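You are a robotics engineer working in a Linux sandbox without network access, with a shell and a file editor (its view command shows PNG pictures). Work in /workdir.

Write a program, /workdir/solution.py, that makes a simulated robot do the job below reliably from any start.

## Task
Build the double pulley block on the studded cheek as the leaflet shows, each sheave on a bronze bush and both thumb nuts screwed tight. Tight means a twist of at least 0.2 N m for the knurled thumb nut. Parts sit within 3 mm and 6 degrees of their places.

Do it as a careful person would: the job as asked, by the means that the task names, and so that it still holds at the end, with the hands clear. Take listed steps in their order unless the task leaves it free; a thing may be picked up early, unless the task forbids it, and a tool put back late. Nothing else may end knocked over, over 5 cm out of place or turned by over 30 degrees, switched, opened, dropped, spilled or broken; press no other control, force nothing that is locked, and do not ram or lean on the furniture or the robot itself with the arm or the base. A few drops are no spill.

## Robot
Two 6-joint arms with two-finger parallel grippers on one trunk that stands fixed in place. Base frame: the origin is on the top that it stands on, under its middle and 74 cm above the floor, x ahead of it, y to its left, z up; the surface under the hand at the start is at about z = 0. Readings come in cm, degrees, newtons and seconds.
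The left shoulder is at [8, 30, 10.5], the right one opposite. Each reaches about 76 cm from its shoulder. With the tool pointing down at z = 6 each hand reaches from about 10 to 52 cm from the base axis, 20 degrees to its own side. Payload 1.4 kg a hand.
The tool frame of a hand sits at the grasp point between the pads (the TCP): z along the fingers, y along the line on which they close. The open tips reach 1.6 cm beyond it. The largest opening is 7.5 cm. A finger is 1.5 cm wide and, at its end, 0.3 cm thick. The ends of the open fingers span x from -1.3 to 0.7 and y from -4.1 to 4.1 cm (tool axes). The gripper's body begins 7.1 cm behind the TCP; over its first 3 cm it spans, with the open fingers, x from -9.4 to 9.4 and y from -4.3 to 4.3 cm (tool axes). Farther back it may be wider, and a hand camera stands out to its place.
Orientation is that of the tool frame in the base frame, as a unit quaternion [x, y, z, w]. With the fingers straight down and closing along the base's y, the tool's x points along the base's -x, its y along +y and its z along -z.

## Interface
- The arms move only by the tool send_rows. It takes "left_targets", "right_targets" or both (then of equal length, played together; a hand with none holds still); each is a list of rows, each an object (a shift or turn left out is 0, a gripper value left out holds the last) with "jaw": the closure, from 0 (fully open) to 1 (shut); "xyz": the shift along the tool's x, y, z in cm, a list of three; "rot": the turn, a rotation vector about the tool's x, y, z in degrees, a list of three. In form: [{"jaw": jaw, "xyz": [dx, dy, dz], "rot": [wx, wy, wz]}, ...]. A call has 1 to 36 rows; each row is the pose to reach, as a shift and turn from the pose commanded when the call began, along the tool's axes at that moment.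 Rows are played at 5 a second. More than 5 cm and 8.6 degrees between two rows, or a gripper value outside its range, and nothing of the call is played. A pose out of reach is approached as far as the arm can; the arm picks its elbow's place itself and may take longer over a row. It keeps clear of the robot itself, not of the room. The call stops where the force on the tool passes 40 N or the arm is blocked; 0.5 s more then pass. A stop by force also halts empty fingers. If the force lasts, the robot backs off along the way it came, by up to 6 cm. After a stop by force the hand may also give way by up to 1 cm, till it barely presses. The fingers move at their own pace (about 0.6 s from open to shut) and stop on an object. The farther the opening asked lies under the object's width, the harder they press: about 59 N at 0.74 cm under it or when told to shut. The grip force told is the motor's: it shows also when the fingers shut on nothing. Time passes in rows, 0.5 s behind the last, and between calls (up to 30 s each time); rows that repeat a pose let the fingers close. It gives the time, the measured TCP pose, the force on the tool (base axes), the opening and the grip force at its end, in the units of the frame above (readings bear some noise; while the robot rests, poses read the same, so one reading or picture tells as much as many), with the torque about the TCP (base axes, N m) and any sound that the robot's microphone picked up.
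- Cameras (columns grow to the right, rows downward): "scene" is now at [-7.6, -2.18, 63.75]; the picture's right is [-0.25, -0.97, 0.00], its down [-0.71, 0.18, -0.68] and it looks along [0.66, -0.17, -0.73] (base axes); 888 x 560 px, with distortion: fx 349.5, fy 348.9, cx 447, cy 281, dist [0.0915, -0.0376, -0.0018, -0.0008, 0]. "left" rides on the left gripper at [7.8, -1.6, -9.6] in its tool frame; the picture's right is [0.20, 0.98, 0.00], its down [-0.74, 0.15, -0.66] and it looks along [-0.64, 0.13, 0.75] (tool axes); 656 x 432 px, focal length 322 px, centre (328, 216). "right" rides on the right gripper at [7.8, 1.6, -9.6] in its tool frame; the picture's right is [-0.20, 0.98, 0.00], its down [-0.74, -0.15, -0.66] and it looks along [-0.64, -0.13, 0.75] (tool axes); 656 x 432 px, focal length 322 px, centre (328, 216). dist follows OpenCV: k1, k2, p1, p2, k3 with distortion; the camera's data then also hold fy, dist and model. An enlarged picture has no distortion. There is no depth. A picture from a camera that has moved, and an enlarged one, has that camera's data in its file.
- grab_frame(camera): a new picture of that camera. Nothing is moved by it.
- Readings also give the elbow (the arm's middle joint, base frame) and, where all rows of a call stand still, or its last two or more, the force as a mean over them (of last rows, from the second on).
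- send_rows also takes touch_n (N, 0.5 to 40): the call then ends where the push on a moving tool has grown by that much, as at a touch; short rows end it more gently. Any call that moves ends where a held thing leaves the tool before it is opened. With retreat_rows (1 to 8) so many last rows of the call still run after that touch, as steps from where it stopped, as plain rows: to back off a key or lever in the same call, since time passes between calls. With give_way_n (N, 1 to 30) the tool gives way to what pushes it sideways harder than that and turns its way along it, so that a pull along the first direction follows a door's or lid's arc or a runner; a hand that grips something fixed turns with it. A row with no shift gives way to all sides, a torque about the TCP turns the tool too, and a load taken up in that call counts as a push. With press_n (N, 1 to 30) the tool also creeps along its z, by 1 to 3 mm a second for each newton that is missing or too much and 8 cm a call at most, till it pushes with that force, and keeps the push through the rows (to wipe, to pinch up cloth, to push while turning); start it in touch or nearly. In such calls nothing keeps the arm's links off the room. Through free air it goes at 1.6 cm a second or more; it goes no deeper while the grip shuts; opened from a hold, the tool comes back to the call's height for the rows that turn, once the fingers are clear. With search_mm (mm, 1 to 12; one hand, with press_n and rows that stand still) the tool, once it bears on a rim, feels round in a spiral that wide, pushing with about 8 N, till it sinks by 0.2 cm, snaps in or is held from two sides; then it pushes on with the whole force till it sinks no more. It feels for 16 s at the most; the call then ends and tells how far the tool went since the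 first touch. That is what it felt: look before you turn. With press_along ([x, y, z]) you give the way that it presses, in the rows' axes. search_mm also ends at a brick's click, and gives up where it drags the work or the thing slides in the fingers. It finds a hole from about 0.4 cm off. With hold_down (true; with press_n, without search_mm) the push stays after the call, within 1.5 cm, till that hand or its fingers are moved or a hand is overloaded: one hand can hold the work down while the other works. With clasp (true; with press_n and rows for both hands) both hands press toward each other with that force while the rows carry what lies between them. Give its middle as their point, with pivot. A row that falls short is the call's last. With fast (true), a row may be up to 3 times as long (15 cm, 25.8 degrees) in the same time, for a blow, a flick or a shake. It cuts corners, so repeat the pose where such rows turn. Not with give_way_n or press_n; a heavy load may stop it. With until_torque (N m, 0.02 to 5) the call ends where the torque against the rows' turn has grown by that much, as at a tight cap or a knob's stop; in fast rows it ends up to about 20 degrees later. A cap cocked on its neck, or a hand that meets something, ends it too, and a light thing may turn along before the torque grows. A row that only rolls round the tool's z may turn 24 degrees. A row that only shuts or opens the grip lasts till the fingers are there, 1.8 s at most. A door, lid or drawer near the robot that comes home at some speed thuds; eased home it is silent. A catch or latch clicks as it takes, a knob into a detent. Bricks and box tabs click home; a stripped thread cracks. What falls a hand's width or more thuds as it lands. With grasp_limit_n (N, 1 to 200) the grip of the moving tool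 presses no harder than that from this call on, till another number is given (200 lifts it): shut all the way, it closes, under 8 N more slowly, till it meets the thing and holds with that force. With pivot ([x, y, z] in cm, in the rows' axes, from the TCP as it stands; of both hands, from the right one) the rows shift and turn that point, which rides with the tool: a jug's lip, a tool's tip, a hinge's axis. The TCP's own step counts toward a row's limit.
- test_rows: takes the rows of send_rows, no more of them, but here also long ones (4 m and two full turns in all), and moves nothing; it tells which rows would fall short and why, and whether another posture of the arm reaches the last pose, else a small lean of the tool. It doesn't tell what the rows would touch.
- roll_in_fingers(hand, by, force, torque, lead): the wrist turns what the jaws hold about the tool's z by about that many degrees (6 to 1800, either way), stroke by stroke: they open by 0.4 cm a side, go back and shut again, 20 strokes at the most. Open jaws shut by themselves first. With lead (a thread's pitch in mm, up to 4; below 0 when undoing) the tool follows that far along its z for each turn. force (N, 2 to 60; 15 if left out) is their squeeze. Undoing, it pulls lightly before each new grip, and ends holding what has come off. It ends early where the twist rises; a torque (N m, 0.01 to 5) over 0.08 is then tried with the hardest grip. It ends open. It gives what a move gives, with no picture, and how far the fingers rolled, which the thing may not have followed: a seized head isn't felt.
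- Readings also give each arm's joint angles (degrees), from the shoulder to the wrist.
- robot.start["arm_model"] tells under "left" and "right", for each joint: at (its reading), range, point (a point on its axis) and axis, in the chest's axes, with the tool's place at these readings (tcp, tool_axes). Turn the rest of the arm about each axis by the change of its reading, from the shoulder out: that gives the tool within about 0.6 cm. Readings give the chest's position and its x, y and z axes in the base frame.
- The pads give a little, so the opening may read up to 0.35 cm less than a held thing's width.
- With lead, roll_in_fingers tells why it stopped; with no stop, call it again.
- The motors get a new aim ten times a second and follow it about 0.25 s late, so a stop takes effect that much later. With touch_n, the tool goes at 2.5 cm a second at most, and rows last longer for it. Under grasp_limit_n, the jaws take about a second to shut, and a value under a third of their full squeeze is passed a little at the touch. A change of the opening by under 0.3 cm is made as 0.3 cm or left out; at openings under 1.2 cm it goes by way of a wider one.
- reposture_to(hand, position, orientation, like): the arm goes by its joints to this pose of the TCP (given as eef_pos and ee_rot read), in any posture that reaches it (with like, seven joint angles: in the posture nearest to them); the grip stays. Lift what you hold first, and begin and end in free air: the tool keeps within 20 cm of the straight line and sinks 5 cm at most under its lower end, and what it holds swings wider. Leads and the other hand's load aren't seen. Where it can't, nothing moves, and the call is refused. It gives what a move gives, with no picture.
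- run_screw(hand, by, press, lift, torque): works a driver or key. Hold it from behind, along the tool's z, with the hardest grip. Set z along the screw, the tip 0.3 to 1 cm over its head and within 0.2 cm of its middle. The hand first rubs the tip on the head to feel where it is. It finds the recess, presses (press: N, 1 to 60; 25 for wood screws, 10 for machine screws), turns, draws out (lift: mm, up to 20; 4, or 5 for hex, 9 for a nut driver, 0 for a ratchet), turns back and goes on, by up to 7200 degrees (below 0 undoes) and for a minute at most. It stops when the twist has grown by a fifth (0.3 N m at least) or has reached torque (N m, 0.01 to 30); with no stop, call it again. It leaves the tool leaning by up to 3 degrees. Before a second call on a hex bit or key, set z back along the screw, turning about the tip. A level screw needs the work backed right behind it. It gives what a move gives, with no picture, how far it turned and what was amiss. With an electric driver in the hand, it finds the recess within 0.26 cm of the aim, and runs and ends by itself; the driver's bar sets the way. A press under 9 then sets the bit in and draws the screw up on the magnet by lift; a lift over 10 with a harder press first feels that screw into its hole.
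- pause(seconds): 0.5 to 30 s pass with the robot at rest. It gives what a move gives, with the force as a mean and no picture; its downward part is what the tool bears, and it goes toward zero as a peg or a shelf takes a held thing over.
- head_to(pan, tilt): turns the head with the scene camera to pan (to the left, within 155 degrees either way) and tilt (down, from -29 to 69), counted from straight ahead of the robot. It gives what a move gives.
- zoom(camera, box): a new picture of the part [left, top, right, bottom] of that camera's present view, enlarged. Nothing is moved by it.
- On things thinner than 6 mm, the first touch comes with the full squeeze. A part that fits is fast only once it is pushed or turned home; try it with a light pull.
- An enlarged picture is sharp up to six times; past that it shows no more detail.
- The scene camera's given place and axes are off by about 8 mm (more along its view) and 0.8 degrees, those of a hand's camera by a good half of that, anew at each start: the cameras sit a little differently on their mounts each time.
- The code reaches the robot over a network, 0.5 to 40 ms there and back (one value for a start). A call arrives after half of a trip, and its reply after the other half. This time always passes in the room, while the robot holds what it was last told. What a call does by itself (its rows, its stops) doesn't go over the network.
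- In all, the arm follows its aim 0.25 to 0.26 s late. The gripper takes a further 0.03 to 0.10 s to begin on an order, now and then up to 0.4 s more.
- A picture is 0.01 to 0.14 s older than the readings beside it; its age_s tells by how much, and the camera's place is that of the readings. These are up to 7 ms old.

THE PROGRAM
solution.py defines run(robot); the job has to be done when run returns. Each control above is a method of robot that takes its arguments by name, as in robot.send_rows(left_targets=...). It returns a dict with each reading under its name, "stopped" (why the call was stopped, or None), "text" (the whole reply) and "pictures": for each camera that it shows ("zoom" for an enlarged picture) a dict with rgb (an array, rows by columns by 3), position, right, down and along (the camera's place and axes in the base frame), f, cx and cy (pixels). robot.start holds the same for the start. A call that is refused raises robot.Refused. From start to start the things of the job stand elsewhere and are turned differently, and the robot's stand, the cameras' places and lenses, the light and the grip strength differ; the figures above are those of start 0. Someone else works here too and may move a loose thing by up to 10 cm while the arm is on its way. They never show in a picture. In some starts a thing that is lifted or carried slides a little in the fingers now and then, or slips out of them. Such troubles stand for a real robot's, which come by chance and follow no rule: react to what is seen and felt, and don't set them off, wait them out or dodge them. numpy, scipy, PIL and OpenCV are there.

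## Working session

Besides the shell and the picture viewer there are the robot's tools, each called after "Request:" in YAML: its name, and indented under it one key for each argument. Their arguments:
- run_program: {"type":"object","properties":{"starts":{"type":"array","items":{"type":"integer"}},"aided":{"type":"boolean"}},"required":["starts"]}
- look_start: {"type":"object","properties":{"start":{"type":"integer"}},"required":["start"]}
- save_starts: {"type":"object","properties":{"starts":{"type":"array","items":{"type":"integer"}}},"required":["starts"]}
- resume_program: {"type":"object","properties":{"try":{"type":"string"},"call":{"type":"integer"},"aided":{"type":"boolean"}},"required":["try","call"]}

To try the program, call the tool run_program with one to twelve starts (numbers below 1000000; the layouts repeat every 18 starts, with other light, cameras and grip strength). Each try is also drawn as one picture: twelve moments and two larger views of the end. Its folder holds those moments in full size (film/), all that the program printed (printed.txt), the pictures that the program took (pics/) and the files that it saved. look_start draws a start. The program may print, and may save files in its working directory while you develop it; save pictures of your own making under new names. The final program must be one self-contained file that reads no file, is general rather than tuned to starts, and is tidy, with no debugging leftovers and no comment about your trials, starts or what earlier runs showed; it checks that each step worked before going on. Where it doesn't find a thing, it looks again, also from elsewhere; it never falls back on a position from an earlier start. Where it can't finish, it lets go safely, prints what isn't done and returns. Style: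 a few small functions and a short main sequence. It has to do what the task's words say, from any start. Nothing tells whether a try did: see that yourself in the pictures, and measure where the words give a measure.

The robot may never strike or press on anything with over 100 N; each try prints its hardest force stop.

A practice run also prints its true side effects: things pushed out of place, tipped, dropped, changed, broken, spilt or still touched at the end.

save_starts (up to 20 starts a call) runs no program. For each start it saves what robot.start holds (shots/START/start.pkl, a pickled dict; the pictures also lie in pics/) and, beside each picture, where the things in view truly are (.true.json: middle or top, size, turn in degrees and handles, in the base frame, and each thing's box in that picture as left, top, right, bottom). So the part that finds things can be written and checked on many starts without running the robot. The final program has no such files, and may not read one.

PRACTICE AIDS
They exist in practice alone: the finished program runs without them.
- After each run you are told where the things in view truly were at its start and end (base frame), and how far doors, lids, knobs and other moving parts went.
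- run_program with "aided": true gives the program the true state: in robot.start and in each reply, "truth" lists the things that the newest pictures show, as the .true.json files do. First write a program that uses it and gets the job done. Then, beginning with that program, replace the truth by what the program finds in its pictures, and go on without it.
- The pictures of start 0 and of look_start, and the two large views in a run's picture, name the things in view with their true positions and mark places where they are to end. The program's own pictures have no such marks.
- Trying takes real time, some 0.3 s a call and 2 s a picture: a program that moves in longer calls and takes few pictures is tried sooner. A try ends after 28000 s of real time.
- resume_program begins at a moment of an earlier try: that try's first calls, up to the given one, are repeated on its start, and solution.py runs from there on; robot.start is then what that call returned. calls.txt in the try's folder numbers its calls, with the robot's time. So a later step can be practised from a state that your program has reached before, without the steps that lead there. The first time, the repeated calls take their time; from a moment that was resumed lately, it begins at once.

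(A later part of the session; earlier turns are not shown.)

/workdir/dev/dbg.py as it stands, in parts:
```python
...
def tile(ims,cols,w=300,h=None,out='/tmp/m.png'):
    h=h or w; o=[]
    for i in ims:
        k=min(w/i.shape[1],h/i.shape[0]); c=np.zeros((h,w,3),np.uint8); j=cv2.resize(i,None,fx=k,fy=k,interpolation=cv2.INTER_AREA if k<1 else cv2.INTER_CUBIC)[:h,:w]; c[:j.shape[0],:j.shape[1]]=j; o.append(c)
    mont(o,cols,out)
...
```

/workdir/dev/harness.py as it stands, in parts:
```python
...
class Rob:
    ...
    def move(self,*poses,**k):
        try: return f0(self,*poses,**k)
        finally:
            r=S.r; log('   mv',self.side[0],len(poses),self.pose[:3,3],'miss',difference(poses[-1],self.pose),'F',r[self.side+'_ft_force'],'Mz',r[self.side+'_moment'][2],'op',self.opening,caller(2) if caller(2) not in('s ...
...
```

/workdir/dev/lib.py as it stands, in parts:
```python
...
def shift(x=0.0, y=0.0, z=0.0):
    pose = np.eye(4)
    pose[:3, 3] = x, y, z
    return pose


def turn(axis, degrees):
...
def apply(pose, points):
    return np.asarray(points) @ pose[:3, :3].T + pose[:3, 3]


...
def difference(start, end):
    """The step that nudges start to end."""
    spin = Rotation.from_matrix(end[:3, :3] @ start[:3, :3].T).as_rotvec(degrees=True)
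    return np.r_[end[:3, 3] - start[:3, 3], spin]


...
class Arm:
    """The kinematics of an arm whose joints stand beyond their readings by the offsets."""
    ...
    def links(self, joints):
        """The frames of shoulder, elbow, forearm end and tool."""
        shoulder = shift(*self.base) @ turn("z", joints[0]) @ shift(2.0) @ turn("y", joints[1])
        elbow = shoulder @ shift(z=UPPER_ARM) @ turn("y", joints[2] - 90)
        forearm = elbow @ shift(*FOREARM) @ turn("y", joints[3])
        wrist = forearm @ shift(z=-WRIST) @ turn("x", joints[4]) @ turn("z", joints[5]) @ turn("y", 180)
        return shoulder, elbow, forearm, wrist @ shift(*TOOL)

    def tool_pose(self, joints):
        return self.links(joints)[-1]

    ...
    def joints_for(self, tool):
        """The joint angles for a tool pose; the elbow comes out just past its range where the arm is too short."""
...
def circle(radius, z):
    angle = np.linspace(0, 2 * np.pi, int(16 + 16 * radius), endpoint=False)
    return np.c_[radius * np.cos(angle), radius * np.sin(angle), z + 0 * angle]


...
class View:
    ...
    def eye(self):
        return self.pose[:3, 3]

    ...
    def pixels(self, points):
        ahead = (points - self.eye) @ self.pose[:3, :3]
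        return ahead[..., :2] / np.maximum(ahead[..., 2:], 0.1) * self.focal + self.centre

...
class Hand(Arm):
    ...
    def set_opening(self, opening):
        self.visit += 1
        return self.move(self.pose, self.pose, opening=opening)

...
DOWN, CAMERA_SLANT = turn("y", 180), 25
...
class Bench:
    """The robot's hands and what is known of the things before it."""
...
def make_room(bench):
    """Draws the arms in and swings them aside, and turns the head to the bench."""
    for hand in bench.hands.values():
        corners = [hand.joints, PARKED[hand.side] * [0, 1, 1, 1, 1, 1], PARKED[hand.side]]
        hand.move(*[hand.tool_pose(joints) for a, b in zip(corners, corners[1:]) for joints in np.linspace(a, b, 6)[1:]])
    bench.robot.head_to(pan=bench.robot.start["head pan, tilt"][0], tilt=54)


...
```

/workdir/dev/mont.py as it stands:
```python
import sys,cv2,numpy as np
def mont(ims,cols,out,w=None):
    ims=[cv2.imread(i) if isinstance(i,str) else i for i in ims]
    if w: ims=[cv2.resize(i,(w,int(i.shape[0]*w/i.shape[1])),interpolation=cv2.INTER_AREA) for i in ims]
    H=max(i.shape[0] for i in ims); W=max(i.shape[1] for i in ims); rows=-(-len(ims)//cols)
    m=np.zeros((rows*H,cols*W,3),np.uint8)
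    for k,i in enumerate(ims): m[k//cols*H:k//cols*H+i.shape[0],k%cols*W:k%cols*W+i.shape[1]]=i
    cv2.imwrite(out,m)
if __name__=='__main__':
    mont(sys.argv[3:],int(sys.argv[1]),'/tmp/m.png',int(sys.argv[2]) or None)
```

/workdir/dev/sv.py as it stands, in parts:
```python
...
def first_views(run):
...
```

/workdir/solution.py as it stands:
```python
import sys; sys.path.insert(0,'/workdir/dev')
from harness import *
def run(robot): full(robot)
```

```bash
cd /workdir; cat dev/harness.py; cat dev/dbg.py | head -80; cat dev/t34.py dev/t35.py dev/t36.py dev/sv.py; cat dev/ed.py; cat dev/sm.sh dev/lg.sh
```

```text
"""dev harness: logs to log.txt, saves overlays, checkpoints"""
import os; os.environ['OMP_NUM_THREADS']='1'; os.environ['OPENBLAS_NUM_THREADS']='1'
import sys; sys.path.insert(0,'/workdir/dev')
import lib, dbg, re, traceback, inspect
from dbg import *
cv2.setNumThreads(1)
class S: n=0; t=0.; t0=time.time(); truth={}; k=0; last=None; q=0; r=None
RUN='runs' in os.getcwd()
LOG=open('log.txt','w',buffering=1) if RUN else sys.stdout
def log(*a): print('[%d %.0f]'%(S.n,S.t),*a,file=LOG)
class Rob:
    def __init__(s,r): s.r=r; s.start=r.start; s.Refused=r.Refused
    def __getattr__(s,name):
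        f=getattr(s.r,name)
        def call(**k):
            r=f(**k); S.n+=1; S.t=r.get('time',S.t); S.last=r
            if name=='send_rows': S.r=r
            if r.get('stopped'): log('STOPPED',name,r['stopped'][:150])
            for l in r['text'].split('\n'):
                if re.search('sound|heard|click|thud|crack',l): log('SOUND',l[:150])
                if re.search('short|reach|blocked',l) and name=='send_rows': log('SHORT',l[:330])
            return r
        return call
def caller(n=2): return sys._getframe(n).f_code.co_name
def truth_near(kind,P):
    tr=[t for t in (S.last or {}).get('truth',[]) if NAMES.get(t['name'])==kind]
    return min((true_pose(t) for t in tr),key=lambda T:apart(T,P),default=None)
def rel(hand,thing):
    if not hand.load or thing.kind!='cheek' or hand.load is thing: return ''
    L=hand.pose@hand.held; tb=truth_near('cheek',thing.pose); 
    tr=[true_pose(t) for t in (S.last or {}).get('truth',[]) if NAMES.get(t['name'])==hand.load.kind]
    if tb is None or not tr: return ''
    tl=max(tr,key=lambda T:T[2,3])
    if (tb[:3,0]@thing.pose[:3,0])<0: tb=tb@turn('z',180)
    B=shift(*thing.pose[:3,3])@turn('z',yaw_of(thing.pose))
    e=(inv(tb)@tl)[:3,3]-(inv(B)@L)[:3,3]
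    e=hand.pose[:3,:3].T@B[:3,:3]@e
    dy=((yaw_of(inv(tb)@tl)-yaw_of(inv(B)@L))+90)%180-90
    return 'REL %s %s %.2f %.2f %.2f%s'%(hand.side[0],hand.load.kind.replace(' ','_'),*e,' yaw %.1f'%dy if hand.load.kind in PLATES else '')
def patch():
    fit0=lib.fit
    def fit(view,shape,pose,spread,blockers=(),*a,**k):
        F,q=fit0(view,shape,pose,spread,blockers,*a,**k); best=getattr(view,'best',-1)
        if q>best and RUN and len(blockers):
            view.best=q; S.q=q
            try:
                im=overlay(view,moved(shape,F),blockers,crop=False,text='%d q%.2f'%(S.n,q)); cv2.imwrite('d%04d.jpg'%S.n,im,[1,80])
            except Exception as e: pass
        return F,q
    lib.fit=fit
    sight0=lib.sight
    def sight(bench,hand,thing,*a,**k):
        P=thing.pose; S.q=0
        try: return sight0(bench,hand,thing,*a,**k)
        finally:
            tr=truth_near(thing.kind,thing.pose)
            log(' see',hand.side[0],thing.kind,'q%.2f'%S.q,difference(P,thing.pose),'z%.2f tilt%.1f'%(thing.pose[2,3],tilt_of(thing.pose)),'' if tr is None else 'true%s'%(tr[:2,3]-thing.pose[:2,3]),rel(hand,thing))
    lib.sight=sight
    gl0=lib.glance
    def glance(bench,hand):
        P=bench.block.pose; S.q=0; gl0(bench,hand); L=inv(bench.block.pose)@hand.pose@hand.held
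        log(' glance q%.2f'%S.q,difference(P,bench.block.pose)[:2],'off',L[:3,3],rel(hand,bench.block))
    lib.glance=glance
    hold0=lib.check_hold
    def check_hold(hand,*a,**k):
        P=hand.held; S.q=0
        try: return hold0(hand,*a,**k)
        finally: log(' hold',hand.load.kind,'q%.2f'%S.q,difference(P,hand.held),'op',hand.opening)
    lib.check_hold=check_hold
    seat0=lib.check_seat
    def check_seat(bench,hand,part):
        h=-1
        try: h=seat0(bench,hand,part); return h
        finally: log(' seat',part.kind,'q%.2f'%S.q,'dz %.2f'%(h-part.pose[2,3]))
    lib.check_seat=check_seat
    f0=lib.Hand.move
    def move(self,*poses,**k):
        try: return f0(self,*poses,**k)
        finally:
            r=S.r; log('   mv',self.side[0],len(poses),self.pose[:3,3],'miss',difference(poses[-1],self.pose),'F',r[self.side+'_ft_force'],'Mz',r[self.side+'_moment'][2],'op',self.opening,caller(2) if caller(2) not in('set_opening',) else caller(3))
    lib.Hand.move=move
    g0=lib.choose_grasp
    def choose_grasp(bench,thing,seat):
        h,G=g0(bench,thing,seat); log(' grasp',thing.kind,h.side,thing.pose[:3,3],'tilt%.0f lean%.0f'%(tilt_of(thing.pose),180-tilt_of(G))); return h,G
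    lib.choose_grasp=choose_grasp
    p0=lib.screwing_plan
    def screwing_plan(*a):
        h,rolls,hl,F=p0(*a); log(' plan',h.side,rolls[0],rolls[-1],'lean%.0f'%(180-tilt_of(F)),hl.joints_for(F).round()); return h,rolls,hl,F
    lib.screwing_plan=screwing_plan
    st0=lib.stroke
    def stroke(*a):
        o=st0(*a); log(' stroke %.0f'%o[0],o[1:], 'z%.2f'%a[1][2,3],'from home',a[1][:2,3]-a[2]); return o
    lib.stroke=stroke
    so0=lib.sort_out
    def sort_out(bench,finds,th,wanted):
        T=so0(bench,finds,th,wanted)
        def merit(t): return max([f[0] for f in finds if f[1]==t.kind and apart(f[2],t.pose)<2],default=0)
        txt=(' '.join('%s(%.0f,%.0f,%.1f%s)%.0f'%(t.kind[:2],*t.pose[:3,3],' T%.0f'%tilt_of(t.pose) if tilt_of(t.pose)>8 else '',100*merit(t)) for t in T[1:]))
        if txt!=getattr(S,'sort',''): log(' SORT',txt)
        S.sort=txt; return T
    lib.sort_out=sort_out
    a0=lib.attempt
    def attempt(bench,step):
        i=[s[1] for s in lib.STEPS].index(step); checkpoint(bench,str(i)); log('STEP',i,lib.STEPS[i][0]); return a0(bench,step)
    lib.attempt=attempt
    def pr(*a):
        if a[0]=='Setback:':
            tb=traceback.extract_tb(a[1].__traceback__); log('SETBACK',*([] if isinstance(a[1],Trouble) else ['Error',type(a[1]),tb[-1]]),a[1],'<',' '.join(f.name for f in tb if 'lib' in f.filename))
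        else: log('PRINT',*a)
        print('[%d]'%S.n,*a)
    lib.print=pr
def checkpoint(bench,tag):
    r=bench.robot; bench.robot=None
    for h in bench.hands.values(): h.robot=None
    pickle.dump((bench,S.n),open('cp_%s.pkl'%tag,'wb')); bench.robot=r
    for h in bench.hands.values(): h.robot=r
    log('CHECKPOINT',tag,'real %.0f cpu %.0f'%(time.time()-S.t0,time.process_time()),*[h.offsets.round(1) for h in bench.hands.values()],(bench.hands['left'].base-BASES['left'])[:2].round(1))
def restore(f,robot):
    bench,S.n=pickle.load(open(f,'rb')); bench.robot=robot
    for h in bench.hands.values(): h.robot=robot
    return bench
def go_on(B,first,last=99):
    try:
        for name,step in lib.STEPS[first:last]:
            if not lib.attempt(B,step): break
        checkpoint(B,'end'); lib.clear_hands(B,True)
    except Exception: log(traceback.format_exc()); print('failed',traceback.format_exc()[-300:])
def full(robot):
    patch()
    try: lib.run(Rob(robot))
    except Exception: log(traceback.format_exc()); print('failed',traceback.format_exc()[-300:])
def start_no(): return int(re.search(r'start(\d+)',os.getcwd()).group(1))
import sys; sys.path.insert(0,'/workdir/dev')
import os, numpy as np, cv2, pickle, json, time
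from lib import *
from mont import mont
np.set_printoptions(precision=2, suppress=True, linewidth=170)
NAMES={'studded cheek':'cheek','hook plate':'hook plate','top cheek':'top cheek','bronze bush':'bush','rope sheave':'sheave','steel spacer':'spacer','thick washer':'washer','knurled thumb nut':'nut','pulley leaflet':'leaflet'}
def true_pose(t):
    T=shift(t['centre'][0],t['centre'][1],t['foot_top_z'][0])@turn('z',t['yaw'])
    if 'hook' in t['name']: T=T@shift(-3.37)
    return T
def true_things(s):
    from lay import layout
    return [(NAMES[t['name']],true_pose(t),t) for t in layout(s%18)]
def overlay(view,solids,blockers=(),k=1,crop=True,text=None,im=None,col=(0,255,0)):
    if im is None: im=cv2.resize(view.rgb[:,:,::-1],None,fx=k,fy=k,interpolation=cv2.INTER_CUBIC)
    P,_=outline(solids,view.eye,blockers); P=P[view.shows(P)]
    uv=(view.pixels(P)+.5)*k-.5
    for u in uv: cv2.circle(im,tuple(np.rint(u*16).astype(int).tolist()),13,col,-1,cv2.LINE_AA,4)
    if crop and len(uv):
        lo=np.maximum(uv.min(0)-25,0).astype(int); hi=(uv.max(0)+25).astype(int); im=im[lo[1]:hi[1],lo[0]:hi[0]].copy()
    if text: cv2.putText(im,text,(3,14),cv2.FONT_HERSHEY_SIMPLEX,.45,(0,0,0),3); cv2.putText(im,text,(3,14),cv2.FONT_HERSHEY_SIMPLEX,.45,(255,255,255),1)
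    return im
def load(f):
    d=json.load(open(f[:-3]+'json')); d['rgb']=cv2.imread(f)[:,:,::-1].copy(); return d
def tile(ims,cols,w=300,h=None,out='/tmp/m.png'):
    h=h or w; o=[]
    for i in ims:
        k=min(w/i.shape[1],h/i.shape[0]); c=np.zeros((h,w,3),np.uint8); j=cv2.resize(i,None,fx=k,fy=k,interpolation=cv2.INTER_AREA if k<1 else cv2.INTER_CUBIC)[:h,:w]; c[:j.shape[0],:j.shape[1]]=j; o.append(c)
    mont(o,cols,out)
def fake_things(s,noise=0.):
    TH=true_things(s); rng=np.random.default_rng(s); out=[]
    if s%18==8 and sum(k=='washer' for k,_,_ in TH)==1:
        W=[t for k,t,_ in TH if k=='washer'][0]; L=[t for k,t,_ in TH if k=='leaflet'][0]
        TH.append(('washer',shift(*(L[:3,0]*-4.6))@shift(0,0,-1.4)@W,{'tilt':44,'centre':[0,0,1.6]}))
    L=[t for k,t,_ in TH if k=='leaflet'][0]; W=sorted([t for k,t,_ in TH if k=='washer'],key=lambda t:-t[2,3])
    d=W[1][:3,3]-W[0][:3,3]; u=L[:3,0]*np.sign(d@L[:3,0]); S=shift(*(W[0][:3,3]+3*u)[:2])@turn('z',np.degrees(np.arctan2(u[1],u[0])))
    for k,T,t in TH:
        if k=='leaflet': T=T@shift(0,-9.65)
        if k=='washer' and t['tilt']>20: T=shift(T[0,3],T[1,3],1.6)@turn('z',yaw_of(S)+float(os.environ.get('WY',0)))@turn('y',-44)@shift(z=-.125)
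        elif k=='washer': T[2,3]=2.2 if T[2,3]>2 else .8
        elif k in PLATES[1:]: T[2,3]=1.8
        else: T[2,3]=0
        out.append(Thing(k,T))
        if k=='hook plate': out.append(Thing('rack',shift(z=-1.8)@T))
    out.append(Thing('stand',S))
    e=rng.normal(0,noise,2)
    for t in out: t.pose=shift(*e)@t.pose
    return out+[Thing('pole',np.eye(4))]
STEPS=[('bush',0,.8),('sheave',0,.8),('spacer',1,.8),('spacer',-1,.8),('hook plate',0,2.6),('bush',0,3.4),('sheave',0,3.4),('spacer',1,3.4),('spacer',-1,3.4),('top cheek',0,5.2),('washer',1,6),('washer',-1,6),('nut',1,7),('nut',-1,7)]
from dbg import *
import glob
for run in sys.argv[1:]:
    try: B,n0=pickle.load(open(f'runs/{run}/cp_4.pkl','rb'))
    except Exception as e: print(run,e); continue
    st=B.all('stand')[0]; out=[]; eyes=[]
    st.pose=inv(B.scene_error)@st.pose
    for f in sorted(glob.glob(f'runs/{run}/pics/*zoom.json'),key=lambda f:int(os.path.basename(f).split('_')[0]))[:200]:
        if 'true' in f: continue
        d=json.load(open(f))
        if d['position'][2]<60 or d['f']<500: continue
        d['rgb']=np.zeros((560,888,3),np.uint8); v=View(d,camera_pose(d))
        if not v.shows(apply(st.pose,[[-5,0,1],[5,0,1]])).all(): continue
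        v.rgb=load(f[:-4]+'png')['rgb']; t=time.time()
        out.append(' '.join('%.2f(%.0f)'%(q,yaw_of(inv(st.pose)@P@turn('y',-90))) for P,q in leaning_fits(v,st.pose) if shows_face(P,v.eye)))
        if len(out)>2: break
    print(run,'lean' if int(run.split('start')[1])%18 in(7,8,14) else '    ',*out,'%.1fs'%(time.time()-t),sep=' | ')
from sv import *
box=[SHAPES['stand'][0]]
def dark(view,pose):
    grid=np.array([[x,y,.8] for x in np.linspace(-4.5,4.5,10) for y in (-1.5,0,1.5)])
    ring=np.array([[x,y,0] for x in np.linspace(-5,5,9) for y in (-3.5,3.5)]+[[x,y,0] for x in (-6.5,6.5) for y in (-2,0,2)])
    i,o=(view.sample(view.pixels(apply(pose,p))[None])[0] for p in (grid,ring))
    return np.median(i,0),np.median(o,0)
for run in sys.argv[1:]:
    s=int(run.split('start')[1]); S=[t for t in fake_things(s) if t.kind=='stand'][0]; L=[t for t in fake_things(s) if t.kind=='leaflet'][0]
    V=first_views(run); turns=[turn('z',y) for y in range(-90,90,9)]; out=[]
    for shape in (box,):
        C=list(candidates(V,shape,turns,L.solids))
        t=max([c for c in C if apart(c[1],S.pose)<4],key=FIRST,default=None); F=sorted([c for c in C if apart(c[1],S.pose)>=4],key=FIRST,reverse=True)[:2]
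        out.append(('T %.2f %s %s'%(t[0],dark(t[2],t[1])[0].round(),dark(t[2],t[1])[1].round()) if t else 'T none')+''.join(' F %.2f(%.0f,%.0f)%s'%(f[0],*f[1][:2,3],dark(f[2],f[1])[0].round()) for f in F))
    print(run[4:],len(V),*out,flush=True)
from dbg import *
import glob
def pic_of(run,call):
    calls=[l.split() for l in open(f'runs/{run}/calls.txt') if l[0].isdigit()]
    pics=sorted([f for f in glob.glob(f'runs/{run}/pics/*zoom.json') if 'true' not in f],key=lambda f:int(os.path.basename(f).split('_')[0]))
    z=[int(c[0]) for c in calls if c[-1]=='zoom']; return pics[z.index(call)]
for run,cp,calls in (('031_start104','10',(507,514,520)),('029_start50','10',(602,))):
    B,_=pickle.load(open(f'runs/{run}/cp_{cp}.pkl','rb')); h=B.hands['right']
    B0=Arm('right')
    for c in calls:
        f=pic_of(run,c); d=json.load(open(f)); T=camera_pose(d)@inv(h.mount)
        J=B0.joints_for(T)+h.offsets; sh,el,fo,tool=B0.links(J); b=hand_balls('right',6.6)
        P=apply(inv(sh)@tool,b[:,:3]); dist=norm(np.minimum(P,[np.inf,np.inf,0]),axis=1)-b[:,3]
        W=apply(tool,b[:,:3]); foot=np.where(W[:,2]<14,norm(W[:,:2]-[6,-30],axis=1)-b[:,3],99)
        print(run,c,'J',J.round(),'tool',tool[:3,3],'upper',dist.min().round(1),b[dist.argmin()],'in sh',P[dist.argmin()],'foot',foot.min().round(1),b[foot.argmin()],W[foot.argmin(),2].round(1))
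from dbg import *
import glob
def first_views(run):
    out=[]; 
    for f in sorted(glob.glob(f'/workdir/runs/{run}/pics/*zoom.png'),key=lambda f:int(os.path.basename(f).split('_')[0])):
        d=json.load(open(f[:-3]+'json'))
        if d['position'][2]<60: break
        if d['f']<450: continue
        p=load(f); v=View(p,camera_pose(p)); best=None
        for x in range(-10,71,20):
            for y in range(-80,81,20):
                m=np.array([x,y,0.]); e=norm(v.pixels(m)-v.size/2)
                if v.shows(m) and (best is None or e<best[0]): best=(e,m)
        if best is None: continue
        if any((best[1]==o[0]).all() for o in out) and len(out)>25: break
        out.append((best[1],10,v))
    return out
def sub(p,a,b,n=1):
    p='/workdir/dev/src/'+{'0':'00_head','1':'10_poses','2':'20_shapes','3':'30_vision','4':'40_hand','5':'50_plan','6':'60_survey','7':'70_job'}[str(p)]+'.py'
    s=open(p).read(); assert s.count(a)==n,(p,a,s.count(a)); open(p,'w').write(s.replace(a,b))
#!/bin/bash
# summary of runs: sm.sh 025
for d in /workdir/runs/$1*; do echo "== $(basename $d) $(grep CHECKPOINT $d/log.txt | tail -1 | cut -c1-48) | $(tail -1 $d/log.txt | cut -c1-90)"; grep -E "SETBACK|SOUND|Traceback|Error|STOPPED" $d/log.txt | grep -v "torque grew" | sed 's/attempt //; s/SETBACK //' | cut -c1-${W:-130} | head -${N:-12}; done
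#!/bin/bash
# lg.sh run from to [all]
awk -v a=$2 -v b=$3 '{n=substr($1,2)+0; if(n>=a&&n<=b)print}' /workdir/runs/$1*/log.txt | { if [ -z "$4" ]; then grep -v " mv "; else cat; fi; } | sed 's/  */ /g; s/\[ /[/g' | cut -c1-${W:-170}
```

```bash
cd /workdir; N=40 W=200 dev/sm.sh 031; ls runs | tail -20; df -h /workdir | tail -1; nproc; free -g
```

```text
== 031_start101 [710 1075] CHECKPOINT 19 real 1963 cpu 325 [ 0.  | [846 1328] PRINT The block is built and both nuts are tight.
[118 181] the bush is not where it was < add_part pick sight
== 031_start104 [1357 1739] CHECKPOINT 19 real 3206 cpu 707 [-0. | [1446 1946] PRINT The block is built and both nuts are tight.
[510 635] STOPPED send_rows stopped in row 1 (right hand): the force on the tool passed its limit at 44 N (the readings are from after the stop) (hand on the robot's body); the c
[515 639] STOPPED send_rows stopped in row 1 (right hand): the force on the tool passed its limit at 46 N (the readings are from after the stop) (hand on the robot's body); the c
[519 642] STOPPED send_rows stopped in row 1 (right hand): the force on the tool passed its limit at 45 N (the readings are from after the stop) (hand on the robot's body); the c
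[521 644] STOPPED send_rows stopped in row 6 (right hand): the force on the tool passed its limit at 49 N (the readings are from after the stop) (hand on the robot's body); the c
[522 646] STOPPED send_rows stopped in row 3 (right hand): the force on the tool passed its limit at 54 N (the readings are from after the stop) (hand on the robot's body); the c
[523 647] STOPPED send_rows stopped in row 3 (right hand): the force on the tool passed its limit at 52 N (the readings are from after the stop) (hand on the robot's body); the c
[524 648] STOPPED send_rows stopped in row 3 (right hand): the force on the tool passed its limit at 52 N (the readings are from after the stop) (hand on the robot's body); the c
[525 649] STOPPED send_rows stopped in row 3 (right hand): the force on the tool passed its limit at 50 N (the readings are from after the stop) (hand on the robot's body); the c
[526 650] STOPPED send_rows stopped in row 3 (right hand): the force on the tool passed its limit at 49 N (the readings are from after the stop) (hand on the robot's body); the c
[528 654] the sheave is not in the fingers < add_part pick move
[878 1055] the washer is not where it was < add_part pick sight
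[997 1204] the cheek is not where it was < add_part put_on thread_on sight
[1036 1256] the cheek is not where it was < add_part put_on thread_on sight
== 031_start94 [818 1137] CHECKPOINT 19 real 2100 cpu 346 [ 0.  | [913 1350] PRINT The block is built and both nuts are tight.
[326 459] STOPPED send_rows stopped in row 2 (left hand): the held thing left the tool; the commanded pose is now the measured one
[326 459] the sheave is not in the fingers < add_part pick settle move
== 031_start95 [428 569] CHECKPOINT 14 real 1064 cpu 203 [ 0.   | [658 761] PRINT Not done: putting on a washer, putting on a washer, putting on a nut, putt
[431 578] the washer is not where it was < add_part pick sight
[476 610] the washer is not where it was < add_part pick sight
[521 643] the washer is not where it was < add_part pick sight
[565 678] the washer is not where it was < add_part pick sight
[609 712] the washer is not where it was < add_part pick sight
[654 748] the washer is not where it was < add_part pick sight
== 031_start96 [945 1337] CHECKPOINT 19 real 2506 cpu 530 [ 0.1 | [1037 1553] PRINT The block is built and both nuts are tight.
[271 376] STOPPED send_rows stopped in row 1 (right hand): the held thing left the tool; the commanded pose is now the measured one
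[271 376] the hook plate is not in the fingers < add_part pick settle move
[343 461] the bush is not where it was < add_part pick sight
[647 853] the cheek is not where it was < add_part put_on thread_on sight
[690 913] the cheek is not where it was < add_part put_on sight
[778 1035] the cheek is not where it was < tighten sight
== 031_start98 [480 672] CHECKPOINT 15 real 1105 cpu 205 [-0.   | [635 696] PRINT Not done: putting on a washer, putting on a nut, putting on a nut, tighten
[480 672] there is no way to grip the washer < add_part pick choose_grasp
[514 686] there is no way to grip the washer < add_part pick choose_grasp
[545 696] there is no way to grip the washer < add_part pick choose_grasp
[575 696] there is no way to grip the washer < add_part pick choose_grasp
[605 696] there is no way to grip the washer < add_part pick choose_grasp
[635 696] there is no way to grip the washer < add_part pick choose_grasp
028_start51
028_start52
029_start38
029_start39
029_start44
029_start46
029_start50
029_start52
030_start61
030_start62
030_start68
030_start79
030_start80
030_start86
031_start101
031_start104
031_start94
031_start95
031_start96
031_start98
/dev/vda        252G   11G   71G  14% /
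2
               total        used        free      shared  buff/cache   available
Mem:               3           0           3           0           0           3
Swap:              0           0           0
```

```bash
cd /workdir; grep -h "robot's body" runs/0{2[5-9],3}*/log.txt | cut -c1-330 | sort | uniq | head -30; W=170 dev/lg.sh 031_start104 503 530 all | cut -c1-200
```

```text
[0 0] [  3. -26. 147. -21. -38. -69.] left hand would fall short: row 1 (row 1: the arm would meet the robot's body; short by 2.7 cm and 10.0 degrees; another posture of the arm reaches the last pose)
[0 0] [ -5.  12. 140. -13. -57. -85.] left hand would fall short: row 1 (row 1: the arm would meet the robot's body; short by 5.1 cm and 20.0 degrees; another posture of the arm reaches the last pose)
[105 177] SHORT right hand out of reach, approached as far as the arm can: row 13 (row 13: the arm would meet the robot's body; short by 0.6 cm and 0.0 degrees)
[154 211] SHORT right hand out of reach, approached as far as the arm can: row 29 (row 29: the arm would meet the robot's body; short by 1.5 cm and 3.0 degrees)
[155 212] SHORT right hand out of reach, approached as far as the arm can: row 1 (row 1: the arm would meet the robot's body; short by 1.4 cm and 2.0 degrees)
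[156 212] SHORT right hand out of reach, approached as far as the arm can: row 1 (row 1: the arm would meet the robot's body; short by 1.4 cm and 2.0 degrees)
[157 213] SHORT right hand out of reach, approached as far as the arm can: row 1 (row 1: the arm would meet the robot's body; short by 1.4 cm and 2.0 degrees)
[158 214] SHORT right hand out of reach, approached as far as the arm can: row 1 (row 1: the arm would meet the robot's body; short by 1.4 cm and 2.0 degrees)
[159 215] SHORT right hand out of reach, approached as far as the arm can: row 1 (row 1: the arm would meet the robot's body; short by 1.4 cm and 2.0 degrees)
[160 215] SHORT right hand out of reach, approached as far as the arm can: row 1 (row 1: the arm would meet the robot's body; short by 2.6 cm and 2.0 degrees)
[161 216] SHORT right hand out of reach, approached as far as the arm can: row 1 (row 1: the arm would meet the robot's body; short by 2.6 cm and 2.0 degrees)
[162 217] SHORT right hand out of reach, approached as far as the arm can: row 1 (row 1: the arm would meet the robot's body; short by 2.6 cm and 2.0 degrees)
[163 218] SHORT right hand out of reach, approached as far as the arm can: row 1 (row 1: the arm would meet the robot's body; short by 2.5 cm and 2.0 degrees)
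[164 218] SHORT right hand out of reach, approached as far as the arm can: row 1 (row 1: the arm would meet the robot's body; short by 2.6 cm and 2.0 degrees)
[165 219] SHORT right hand out of reach, approached as far as the arm can: row 1 (row 1: the arm would meet the robot's body; short by 0.4 cm and 0.0 degrees)
[340 480] SHORT right hand out of reach, approached as far as the arm can: row 1 (row 1: the arm would meet the robot's body; short by 0.4 cm and 0.0 degrees)
[341 480] SHORT right hand out of reach, approached as far as the arm can: row 1 (row 1: the arm would meet the robot's body; short by 0.4 cm and 0.0 degrees)
[342 481] SHORT right hand out of reach, approached as far as the arm can: row 1 (row 1: the arm would meet the robot's body; short by 0.4 cm and 0.0 degrees)
[343 482] SHORT right hand out of reach, approached as far as the arm can: row 1 (row 1: the arm would meet the robot's body; short by 0.4 cm and 0.0 degrees)
[344 483] SHORT right hand out of reach, approached as far as the arm can: row 1 (row 1: the arm would meet the robot's body; short by 0.4 cm and 0.0 degrees)
[456 33] SHORT left hand out of reach, approached as far as the arm can: row 6 (row 6: the arm would meet the robot's body; short by 0.5 cm and 6.0 degrees)
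[457 33] SHORT left hand out of reach, approached as far as the arm can: row 1 (row 1: the arm would meet the robot's body; short by 0.6 cm and 8.0 degrees)
[458 34] SHORT left hand out of reach, approached as far as the arm can: row 1 (row 1: the arm would meet the robot's body; short by 0.6 cm and 8.0 degrees)
[459 35] SHORT left hand out of reach, approached as far as the arm can: row 1 (row 1: the arm would meet the robot's body; short by 0.6 cm and 8.0 degrees)
[460 36] SHORT left hand out of reach, approached as far as the arm can: row 1 (row 1: the arm would meet the robot's body; short by 0.6 cm and 8.0 degrees)
[461 36] SHORT left hand out of reach, approached as far as the arm can: row 1 (row 1: the arm would meet the robot's body; short by 0.6 cm and 8.0 degrees)
[501 625] SHORT right hand out of reach, approached as far as the arm can: row 1 (row 1: the arm would meet the robot's body; short by 0.4 cm and 0.0 degrees)
[502 626] SHORT right hand out of reach, approached as far as the arm can: row 1 (row 1: the arm would meet the robot's body; short by 1.4 cm and 1.0 degrees)
[503 626] SHORT right hand out of reach, approached as far as the arm can: row 1 (row 1: the arm would meet the robot's body; short by 1.3 cm and 1.0 degrees)
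[504 627] SHORT right hand out of reach, approached as far as the arm can: row 1 (row 1: the arm would meet the robot's body; short by 1.3 cm and 1.0 degrees)
[503 626] SHORT right hand out of reach, approached as far as the arm can: row 1 (row 1: the arm would meet the robot's body; short by 1.3 cm and 1.0 degrees)
[503 626] mv r 1 [12.32 -39.62 7.04] miss [0.11 -0.06 1.36 -0.4 -0.3 -0.15] F [0.5, -3.0, 10.5] Mz 0.14 op 6.62 settle
[504 627] SHORT right hand out of reach, approached as far as the arm can: row 1 (row 1: the arm would meet the robot's body; short by 1.3 cm and 1.0 degrees)
[504 627] mv r 1 [12.33 -39.62 7.04] miss [0.12 -0.06 1.36 -0.4 -0.3 -0.15] F [0.9, -4.3, 11.4] Mz 0.16 op 6.62 settle
[505 628] SHORT right hand out of reach, approached as far as the arm can: row 1 (row 1: the arm would meet the robot's body; short by 1.3 cm and 1.0 degrees)
[505 628] mv r 1 [12.35 -39.62 7.03] miss [0.14 -0.05 1.36 -0.33 -0.39 -0.15] F [0.6, -4.4, 11.2] Mz 0.11 op 6.62 settle
[506 629] SHORT right hand out of reach, approached as far as the arm can: row 1 (row 1: the arm would meet the robot's body; short by 1.4 cm and 1.0 degrees)
[506 629] mv r 1 [12.35 -39.62 7.03] miss [0.14 -0.05 1.36 -0.33 -0.39 -0.15] F [1.9, -3.7, 10.3] Mz 0.17 op 6.62 settle
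[507 629] see r sheave q0.69 [1.17 -0.84 -0.09 -1.02 1.09 0.21] z-0.09 tilt1.5 true[0.29 -0.03] 
[507 629] grasp sheave right [13.51 -39.67 -0.09] tilt1 lean0
[508 634] mv r 7 [12.87 -38.86 6.77] miss [-0.75 0.6 1.07 1.5 2.09 0.43] F [0.8, -5.1, 24.7] Mz 0.11 op 6.62 drive
[509 634] mv r 1 [12.8 -38.79 6.51] miss [-0.82 0.67 0.81 1.75 2.48 0.43] F [-1.3, -5.4, 34.1] Mz 0.17 op 6.66 settle
[510 635] STOPPED send_rows stopped in row 1 (right hand): the force on the tool passed its limit at 44 N (the readings are from after the stop) (hand on the robot's body
[510 635] mv r 1 [12.43 -38.4 6.95] miss [-1.19 1.06 1.25 2.1 3.12 0.43] F [1.4, 0.6, 4.2] Mz 0.01 op 6.62 settle
[511 636] mv r 1 [12.49 -38.51 6.81] miss [-1.13 0.95 1.11 2.01 2.88 0.27] F [0.8, -0.5, 18.0] Mz 0.03 op 6.66 settle
[512 637] mv r 1 [12.52 -38.57 6.68] miss [-1.1 0.89 0.98 1.93 2.97 0.43] F [-0.3, -2.4, 29.8] Mz -0.01 op 6.66 settle
[513 637] mv r 1 [12.46 -38.5 6.44] miss [-1.16 0.97 0.74 2.43 3.28 0.43] F [-4.5, 0.0, 37.6] Mz 0.08 op 6.7 settle
[514 637] see r sheave q0.73 [0. -0.2 -0.27 0.23 0.11 0.19] z-0.36 tilt1.4 true[0.29 0.16] 
[515 639] STOPPED send_rows stopped in row 1 (right hand): the force on the tool passed its limit at 46 N (the readings are from after the stop) (hand on the robot's body
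[515 639] mv r 1 [11.83 -37.91 7.06] miss [-1.81 1.77 1.36 3.45 5.17 0.51] F [0.0, 0.6, 2.3] Mz -0.03 op 6.62 settle
[516 640] mv r 1 [12.14 -38.42 6.78] miss [-1.5 1.26 1.08 2.37 4.01 0.34] F [-0.8, 0.9, 18.6] Mz 0.04 op 6.66 settle
[517 641] mv r 1 [12.14 -38.55 6.62] miss [-1.5 1.13 0.92 2.62 4.1 0.35] F [-2.4, 0.4, 27.1] Mz -0.04 op 6.7 settle
[518 641] mv r 1 [12.17 -38.54 6.46] miss [-1.47 1.14 0.76 2.7 4.33 0.35] F [-7.9, 0.1, 35.3] Mz 0.09 op 6.7 settle
[519 642] STOPPED send_rows stopped in row 1 (right hand): the force on the tool passed its limit at 45 N (the readings are from after the stop) (hand on the robot's body
[519 642] mv r 1 [11.46 -37.94 6.99] miss [-2.18 1.74 1.29 3.91 6.24 0.74] F [0.2, -0.3, 2.8] Mz 0.04 op 6.62 settle
[520 642] see r sheave q0.77 [0.03 0.11 0.34 0.01 -0.3 0.32] z-0.02 tilt1.2 true[0.25 0.05] 
[521 644] STOPPED send_rows stopped in row 6 (right hand): the force on the tool passed its limit at 49 N (the readings are from after the stop) (hand on the robot's body
[521 644] mv r 1 [11.47 -38.04 6.82] miss [-2.1 1.58 4.67 3.47 6.51 0.91] F [1.6, -0.1, 6.0] Mz -0.01 op 6.62 pick
[522 646] STOPPED send_rows stopped in row 3 (right hand): the force on the tool passed its limit at 54 N (the readings are from after the stop) (hand on the robot's body
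[522 646] mv r 1 [11.26 -37.88 6.77] miss [-2.32 1.74 4.93 4.14 6.99 0.83] F [1.5, 0.3, 5.3] Mz 0.01 op 6.62 settle
[523 647] STOPPED send_rows stopped in row 3 (right hand): the force on the tool passed its limit at 52 N (the readings are from after the stop) (hand on the robot's body
[523 647] mv r 1 [10.98 -37.62 6.72] miss [-2.6 2.01 4.87 4.9 7.85 0.75] F [1.8, 0.4, 3.9] Mz 0.04 op 6.62 settle
[524 648] STOPPED send_rows stopped in row 3 (right hand): the force on the tool passed its limit at 52 N (the readings are from after the stop) (hand on the robot's body
[524 648] mv r 1 [10.52 -37.11 6.7 ] miss [-3.05 2.51 4.85 6.33 9.19 0.91] F [0.8, 1.3, 3.3] Mz -0.04 op 6.62 settle
[525 649] STOPPED send_rows stopped in row 3 (right hand): the force on the tool passed its limit at 50 N (the readings are from after the stop) (hand on the robot's body
[525 649] mv r 1 [10.09 -36.59 6.68] miss [-3.49 3.04 4.83 7.6 10.52 1.24] F [-0.2, 0.1, 3.6] Mz -0.02 op 6.62 settle
[526 650] STOPPED send_rows stopped in row 3 (right hand): the force on the tool passed its limit at 49 N (the readings are from after the stop) (hand on the robot's body
[526 650] mv r 1 [9.53 -36.19 6.63] miss [-4.04 3.43 4.78 8.81 11.98 1.55] F [0.6, 0.4, 3.9] Mz -0.02 op 6.62 settle
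[527 652] mv r 2 [10.03 -36.26 7.12] miss [0.49 -0.07 0.49 0.39 -1.27 -0.69] F [2.7, -2.2, 12.6] Mz 0.0 op 0.0 pick
[528 654] mv r 1 [12.64 -39.33 3.31] miss [-0.94 0.3 0.06 0.34 2.51 1. ] F [-2.0, -1.6, 13.5] Mz -0.01 op 0.0 pick
[528 654] SETBACK the sheave is not in the fingers < attempt add_part pick move
[529 655] mv r 2 [12.65 -39.34 3.33] miss [0.02 -0.01 0.02 -0.07 -0.23 0.33] F [-2.3, -1.6, 12.0] Mz -0.02 op 1.15 clear_hands
[530 657] mv r 1 [13.24 -39.93 9.35] miss [0.58 -0.59 -1.35 -1.62 -2.15 -1.02] F [-0.1, -1.0, -3.7] Mz 0.0 op 1.19 lift
```

```bash
cd /workdir; export PYTHONPATH=dev:$PYTHONPATH OMP_NUM_THREADS=1; python3 dev/t36.py; python3 - <<'E'
from dbg import *
a=Arm('right'); J=a.joints_for(shift(12.5,-38.6,6.7)@turn('z',-50)@DOWN); print(J)
for L in a.links(J): print(L[:3,3])
print(apply(a.tool_pose(J),[[7.8,1.6,-9.6],[-4.4,0,-10]]))
print(a.joints_for(shift(39.7,-29.7,12)@DOWN))
E
ls runs/031_start104/film | head -20; grep -E "^(50[5-9]|51[0-9]|52[0-9]) " runs/031_start104/calls.txt | head -5
```

```text
031_start104 507 J [-71. -15. 132. -18.   5. -28.] tool [ 13.27 -40.45   7.4 ] upper 7.3 [ 0.57 -5.9  -4.    0.42] in sh [ 7.48 -1.76 -1.11] foot 9.2 [ 0.57 -5.9  -4.    0.42] 11.4
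031_start104 514 J [-57. -22. 136. -20.  -3. -32.] tool [ 13.42 -39.16   6.74] upper 6.7 [ 0.57 -5.9  -4.    0.42] in sh [ 6.21 -3.13 -1.71] foot 8.5 [ 0.57 -6.21 -5.6   0.51] 12.9
031_start104 520 J [-58. -21. 135. -17.  -5. -32.] tool [ 12.45 -38.64   7.17] upper 6.3 [ 0.57 -5.09 -3.1   0.36] in sh [ 5.76 -2.93 -1.77] foot 8.0 [ 0.57 -6.21 -5.6   0.51] 13.6
029_start50 602 J [-54. -20. 135. -26.   0. -26.] tool [ 15.8  -40.     6.11] upper 8.0 [ 7.8  1.6 -9.6  1.7] in sh [6.98 6.79 3.06] foot 10.6 [ 0.57 -6.21 -5.6   0.51] 11.7
[-52.07 -26.6  138.05 -21.45   0.     2.07]
[  7.23 -31.58  10.5 ]
[ -0.04 -22.25  34.11]
[ 15.33 -41.97  30.73]
[ 12.5 -38.6   6.7]
[[  8.71 -31.6   16.3 ]
 [ 15.33 -41.97  16.7 ]]
[  0.45  24.44  75.93 -10.36  -0.    -0.45]
00_0s.png
01_103s.png
02_150s.png
03_261s.png
04_366s.png
05_546s.png
06_728s.png
07_1041s.png
08_1179s.png
09_1417s.png
10_1657s.png
11_1946s.png
505 628.0 s send_rows
506 628.7 s send_rows
507 628.7 s zoom
508 633.6 s send_rows
509 634.3 s send_rows
```

```bash
cd /workdir; export PYTHONPATH=dev:$PYTHONPATH OMP_NUM_THREADS=1; python3 - <<'E'
from sv import *
V=first_views('031_start104')
ims=[]
for m,h,v in V:
    if tuple(m[:2]) in ((10,-40),(10,-20),(10,20),(10,40)):
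        im=v.rgb[:,:,::-1].copy()
        y=-30 if m[1]<0 else 30
        for r,z,c in ((5.5,0,(0,255,0)),(5.5,5.2,(0,255,255)),(8,0,(0,0,255)),(5.5,14,(255,0,0))):
            for u in v.pixels(circle(r,z)+[6,y,0]): cv2.circle(im,(int(u[0]),int(u[1])),1,c,-1)
        ims.append(im)
print(len(ims))
tile(ims[:4],2,700,440)
E
```

```text
2
```

View /tmp/m.png

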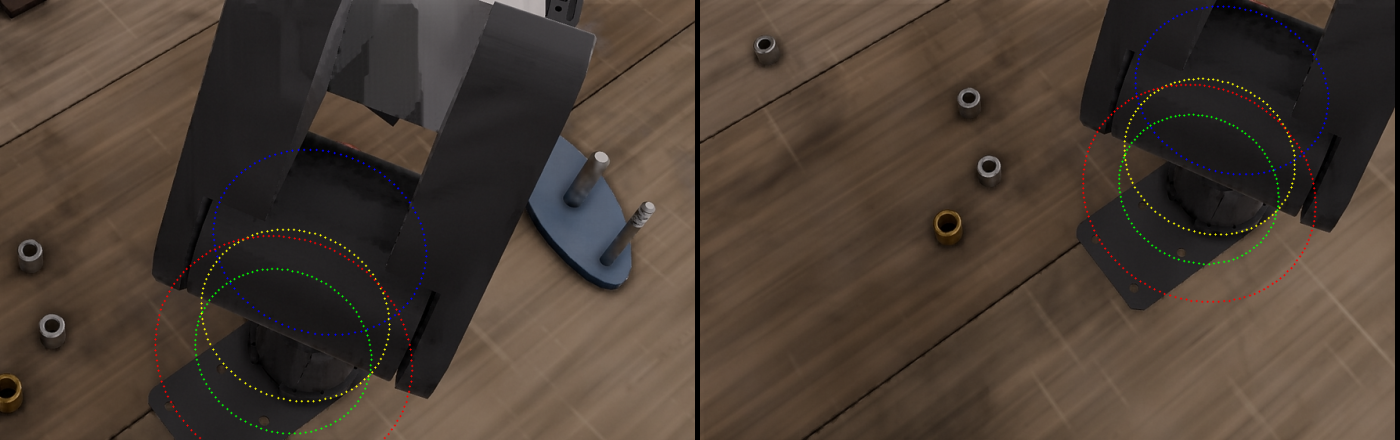

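```bash
cd /workdir; cat > dev/sol_probe.py <<'E'
import sys; sys.path.insert(0,'/workdir/dev')
from harness import *
import itertools
def run(robot):
    B=lib.Bench(robot); lib.make_room(B); h=B.hands['right']; a=Arm('right')
    def pose(r,z,roll,lean,sw=-45): return shift(6,-30,z)@turn('z',sw)@shift(r)@turn('z',roll)@turn('y',-lean)@DOWN
    h.move(pose(30,20,0,0)); h.move(pose(30,20,0,0)); out=[]
    for op in (6.6,2.9):
        h.set_opening(op); start=h.reading
        for z,lean in itertools.product((1.8,4,7,11,17),(-20,0,20)):
            for rolls in (range(-110,0,20),range(10,111,20)):
                P=[]
                for roll in rolls: P+=[pose(26,z,roll,lean),pose(6,z,roll,lean),pose(26,z,roll,lean)]
                rows=[difference(np.eye(4),inv(start)@p).tolist() for p in P]
                try: r=robot.test_rows(right_targets=[{'xyz':s[:3],'rot':s[3:]} for s in rows]); t=r['text']
                except Exception as e: t='REF '+str(e)
                out.append((op,z,lean,list(rolls),t))
    pickle.dump(out,open('probe.pkl','wb')); print(out[2][-1][:1500])
E
cp dev/sol_probe.py solution.py
```

```text
(no output)
```

Request:
run_program:
  starts: [0]
  aided: true

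```text
start 0: the program ran to its end; ended at 19 s after 67 calls; force stops 0; side effects: none; picture: runs/032_start0/film.png
truly, at the start (base frame, cm): studded cheek middle [29.1, -0.1, 3.9], turned 178.0 degrees; hook plate middle [31.5, -37.9, 2.2], turned -90.0 degrees; top cheek middle [40.7, -35.3, 2.2], turned -90.0 degrees; bronze bush middle [19.9, -7.0, 0.9], turned 19.0 degrees; rope sheave middle [38.5, -13.8, 0.8], turned -9.0 degrees; steel spacer middle [51.5, -24.3, 0.9], turned -141.0 degrees; steel spacer middle [25.6, 9.7, 0.9], turned 48.0 degrees; bronze bush middle [51.7, 5.1, 0.9], turned 147.0 degrees; rope sheave middle [42.2, 29.6, 0.8], turned -131.0 degrees; steel spacer middle [42.1, 3.0, 0.9], turned -108.0 degrees; steel spacer middle [36.2, -7.0, 0.9], turned 90.0 degrees; thick washer middle [46.5, -7.0, 2.3], turned -90.0 degrees; thick washer middle [47.1, -10.9, 0.9], turned -89.0 degrees; knurled thumb nut middle [20.9, -14.1, 0.6], turned -69.0 degrees; knurled thumb nut middle [42.5, -23.1, 0.6], turned 21.0 degrees; pulley leaflet middle [65.8, -8.9, 13.3], turned -90.0 degrees
truly, at the end (base frame, cm): studded cheek middle [29.1, -0.1, 3.9], turned 178.0 degrees; hook plate middle [31.5, -37.9, 2.2], turned -90.0 degrees; top cheek middle [40.7, -35.3, 2.2], turned -90.0 degrees; bronze bush middle [19.9, -7.0, 0.9], turned 19.0 degrees; rope sheave middle [38.5, -13.8, 0.8], turned -9.0 degrees; steel spacer middle [51.5, -24.3, 0.9], turned -141.0 degrees; steel spacer middle [25.6, 9.7, 0.9], turned 48.0 degrees; bronze bush middle [51.7, 5.1, 0.9], turned 147.0 degrees; rope sheave middle [42.2, 29.6, 0.8], turned -131.0 degrees; steel spacer middle [42.1, 3.0, 0.9], turned -108.0 degrees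; steel spacer middle [36.2, -7.0, 0.9], turned 90.0 degrees; thick washer middle [46.5, -7.0, 2.3], turned -90.0 degrees; thick washer middle [47.1, -10.9, 0.9], turned -89.0 degrees; knurled thumb nut middle [20.9, -14.1, 0.6], turned -69.0 degrees; knurled thumb nut middle [42.5, -23.1, 0.6], turned 21.0 degrees
right hand would fall short: row 2, 3, 5, 6, 8, 9, 11, 12, 14, 15, 17, 18 (row 2: the arm would meet the robot's body; short by 9.5 cm and 0.0 degrees; another posture of the arm reaches the last pose)
```

```bash
cd /workdir; python3 - <<'E'
s=open('dev/sol_probe.py').read()
s=s.replace("for rolls in (range(-110,0,20),range(10,111,20)):","for rolls in [[r] for r in range(-110,111,20)]:").replace("pose(26,z,roll,lean),pose(6,z,roll,lean),pose(26,z,roll,lean)]","pose(26,z,roll,lean),pose(6,z,roll,lean)]").replace("print(out[2][-1][:1500])","")
open('dev/sol_probe.py','w').write(s)
E
cp dev/sol_probe.py solution.py
```

```text
(no output)
```

Request:
run_program:
  starts: [0]
  aided: true

```text
start 0: the program ran to its end; ended at 31 s after 367 calls; force stops 0; side effects: none; picture: runs/033_start0/film.png
truly, at the start (base frame, cm): studded cheek middle [29.1, -0.1, 3.9], turned 178.0 degrees; hook plate middle [31.5, -37.9, 2.2], turned -90.0 degrees; top cheek middle [40.7, -35.3, 2.2], turned -90.0 degrees; bronze bush middle [19.9, -7.0, 0.9], turned 19.0 degrees; rope sheave middle [38.5, -13.8, 0.8], turned -9.0 degrees; steel spacer middle [51.5, -24.3, 0.9], turned -141.0 degrees; steel spacer middle [25.6, 9.7, 0.9], turned 48.0 degrees; bronze bush middle [51.7, 5.1, 0.9], turned 147.0 degrees; rope sheave middle [42.2, 29.6, 0.8], turned -131.0 degrees; steel spacer middle [42.1, 3.0, 0.9], turned -108.0 degrees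; steel spacer middle [36.2, -7.0, 0.9], turned 90.0 degrees; thick washer middle [46.5, -7.0, 2.3], turned -90.0 degrees; thick washer middle [47.1, -10.9, 0.9], turned -89.0 degrees; knurled thumb nut middle [20.9, -14.1, 0.6], turned -69.0 degrees; knurled thumb nut middle [42.5, -23.1, 0.6], turned 21.0 degrees; pulley leaflet middle [65.8, -8.9, 13.3], turned -90.0 degrees
truly, at the end (base frame, cm): studded cheek middle [29.1, -0.1, 3.9], turned 178.0 degrees; hook plate middle [31.5, -37.9, 2.2], turned -90.0 degrees; top cheek middle [40.7, -35.3, 2.2], turned -90.0 degrees; bronze bush middle [19.9, -7.0, 0.9], turned 19.0 degrees; rope sheave middle [38.5, -13.8, 0.8], turned -9.0 degrees; steel spacer middle [51.5, -24.3, 0.9], turned -141.0 degrees; steel spacer middle [25.6, 9.7, 0.9], turned 48.0 degrees; bronze bush middle [51.7, 5.1, 0.9], turned 147.0 degrees; rope sheave middle [42.2, 29.6, 0.8], turned -131.0 degrees; steel spacer middle [42.1, 3.0, 0.9], turned -108.0 degrees; steel spacer middle [36.2, -7.0, 0.9], turned 90.0 degrees; thick washer middle [46.5, -7.0, 2.3], turned -90.0 degrees; thick washer middle [47.1, -10.9, 0.9], turned -89.0 degrees; knurled thumb nut middle [20.9, -14.1, 0.6], turned -69.0 degrees; knurled thumb nut middle [42.5, -23.1, 0.6], turned 21.0 degrees
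```

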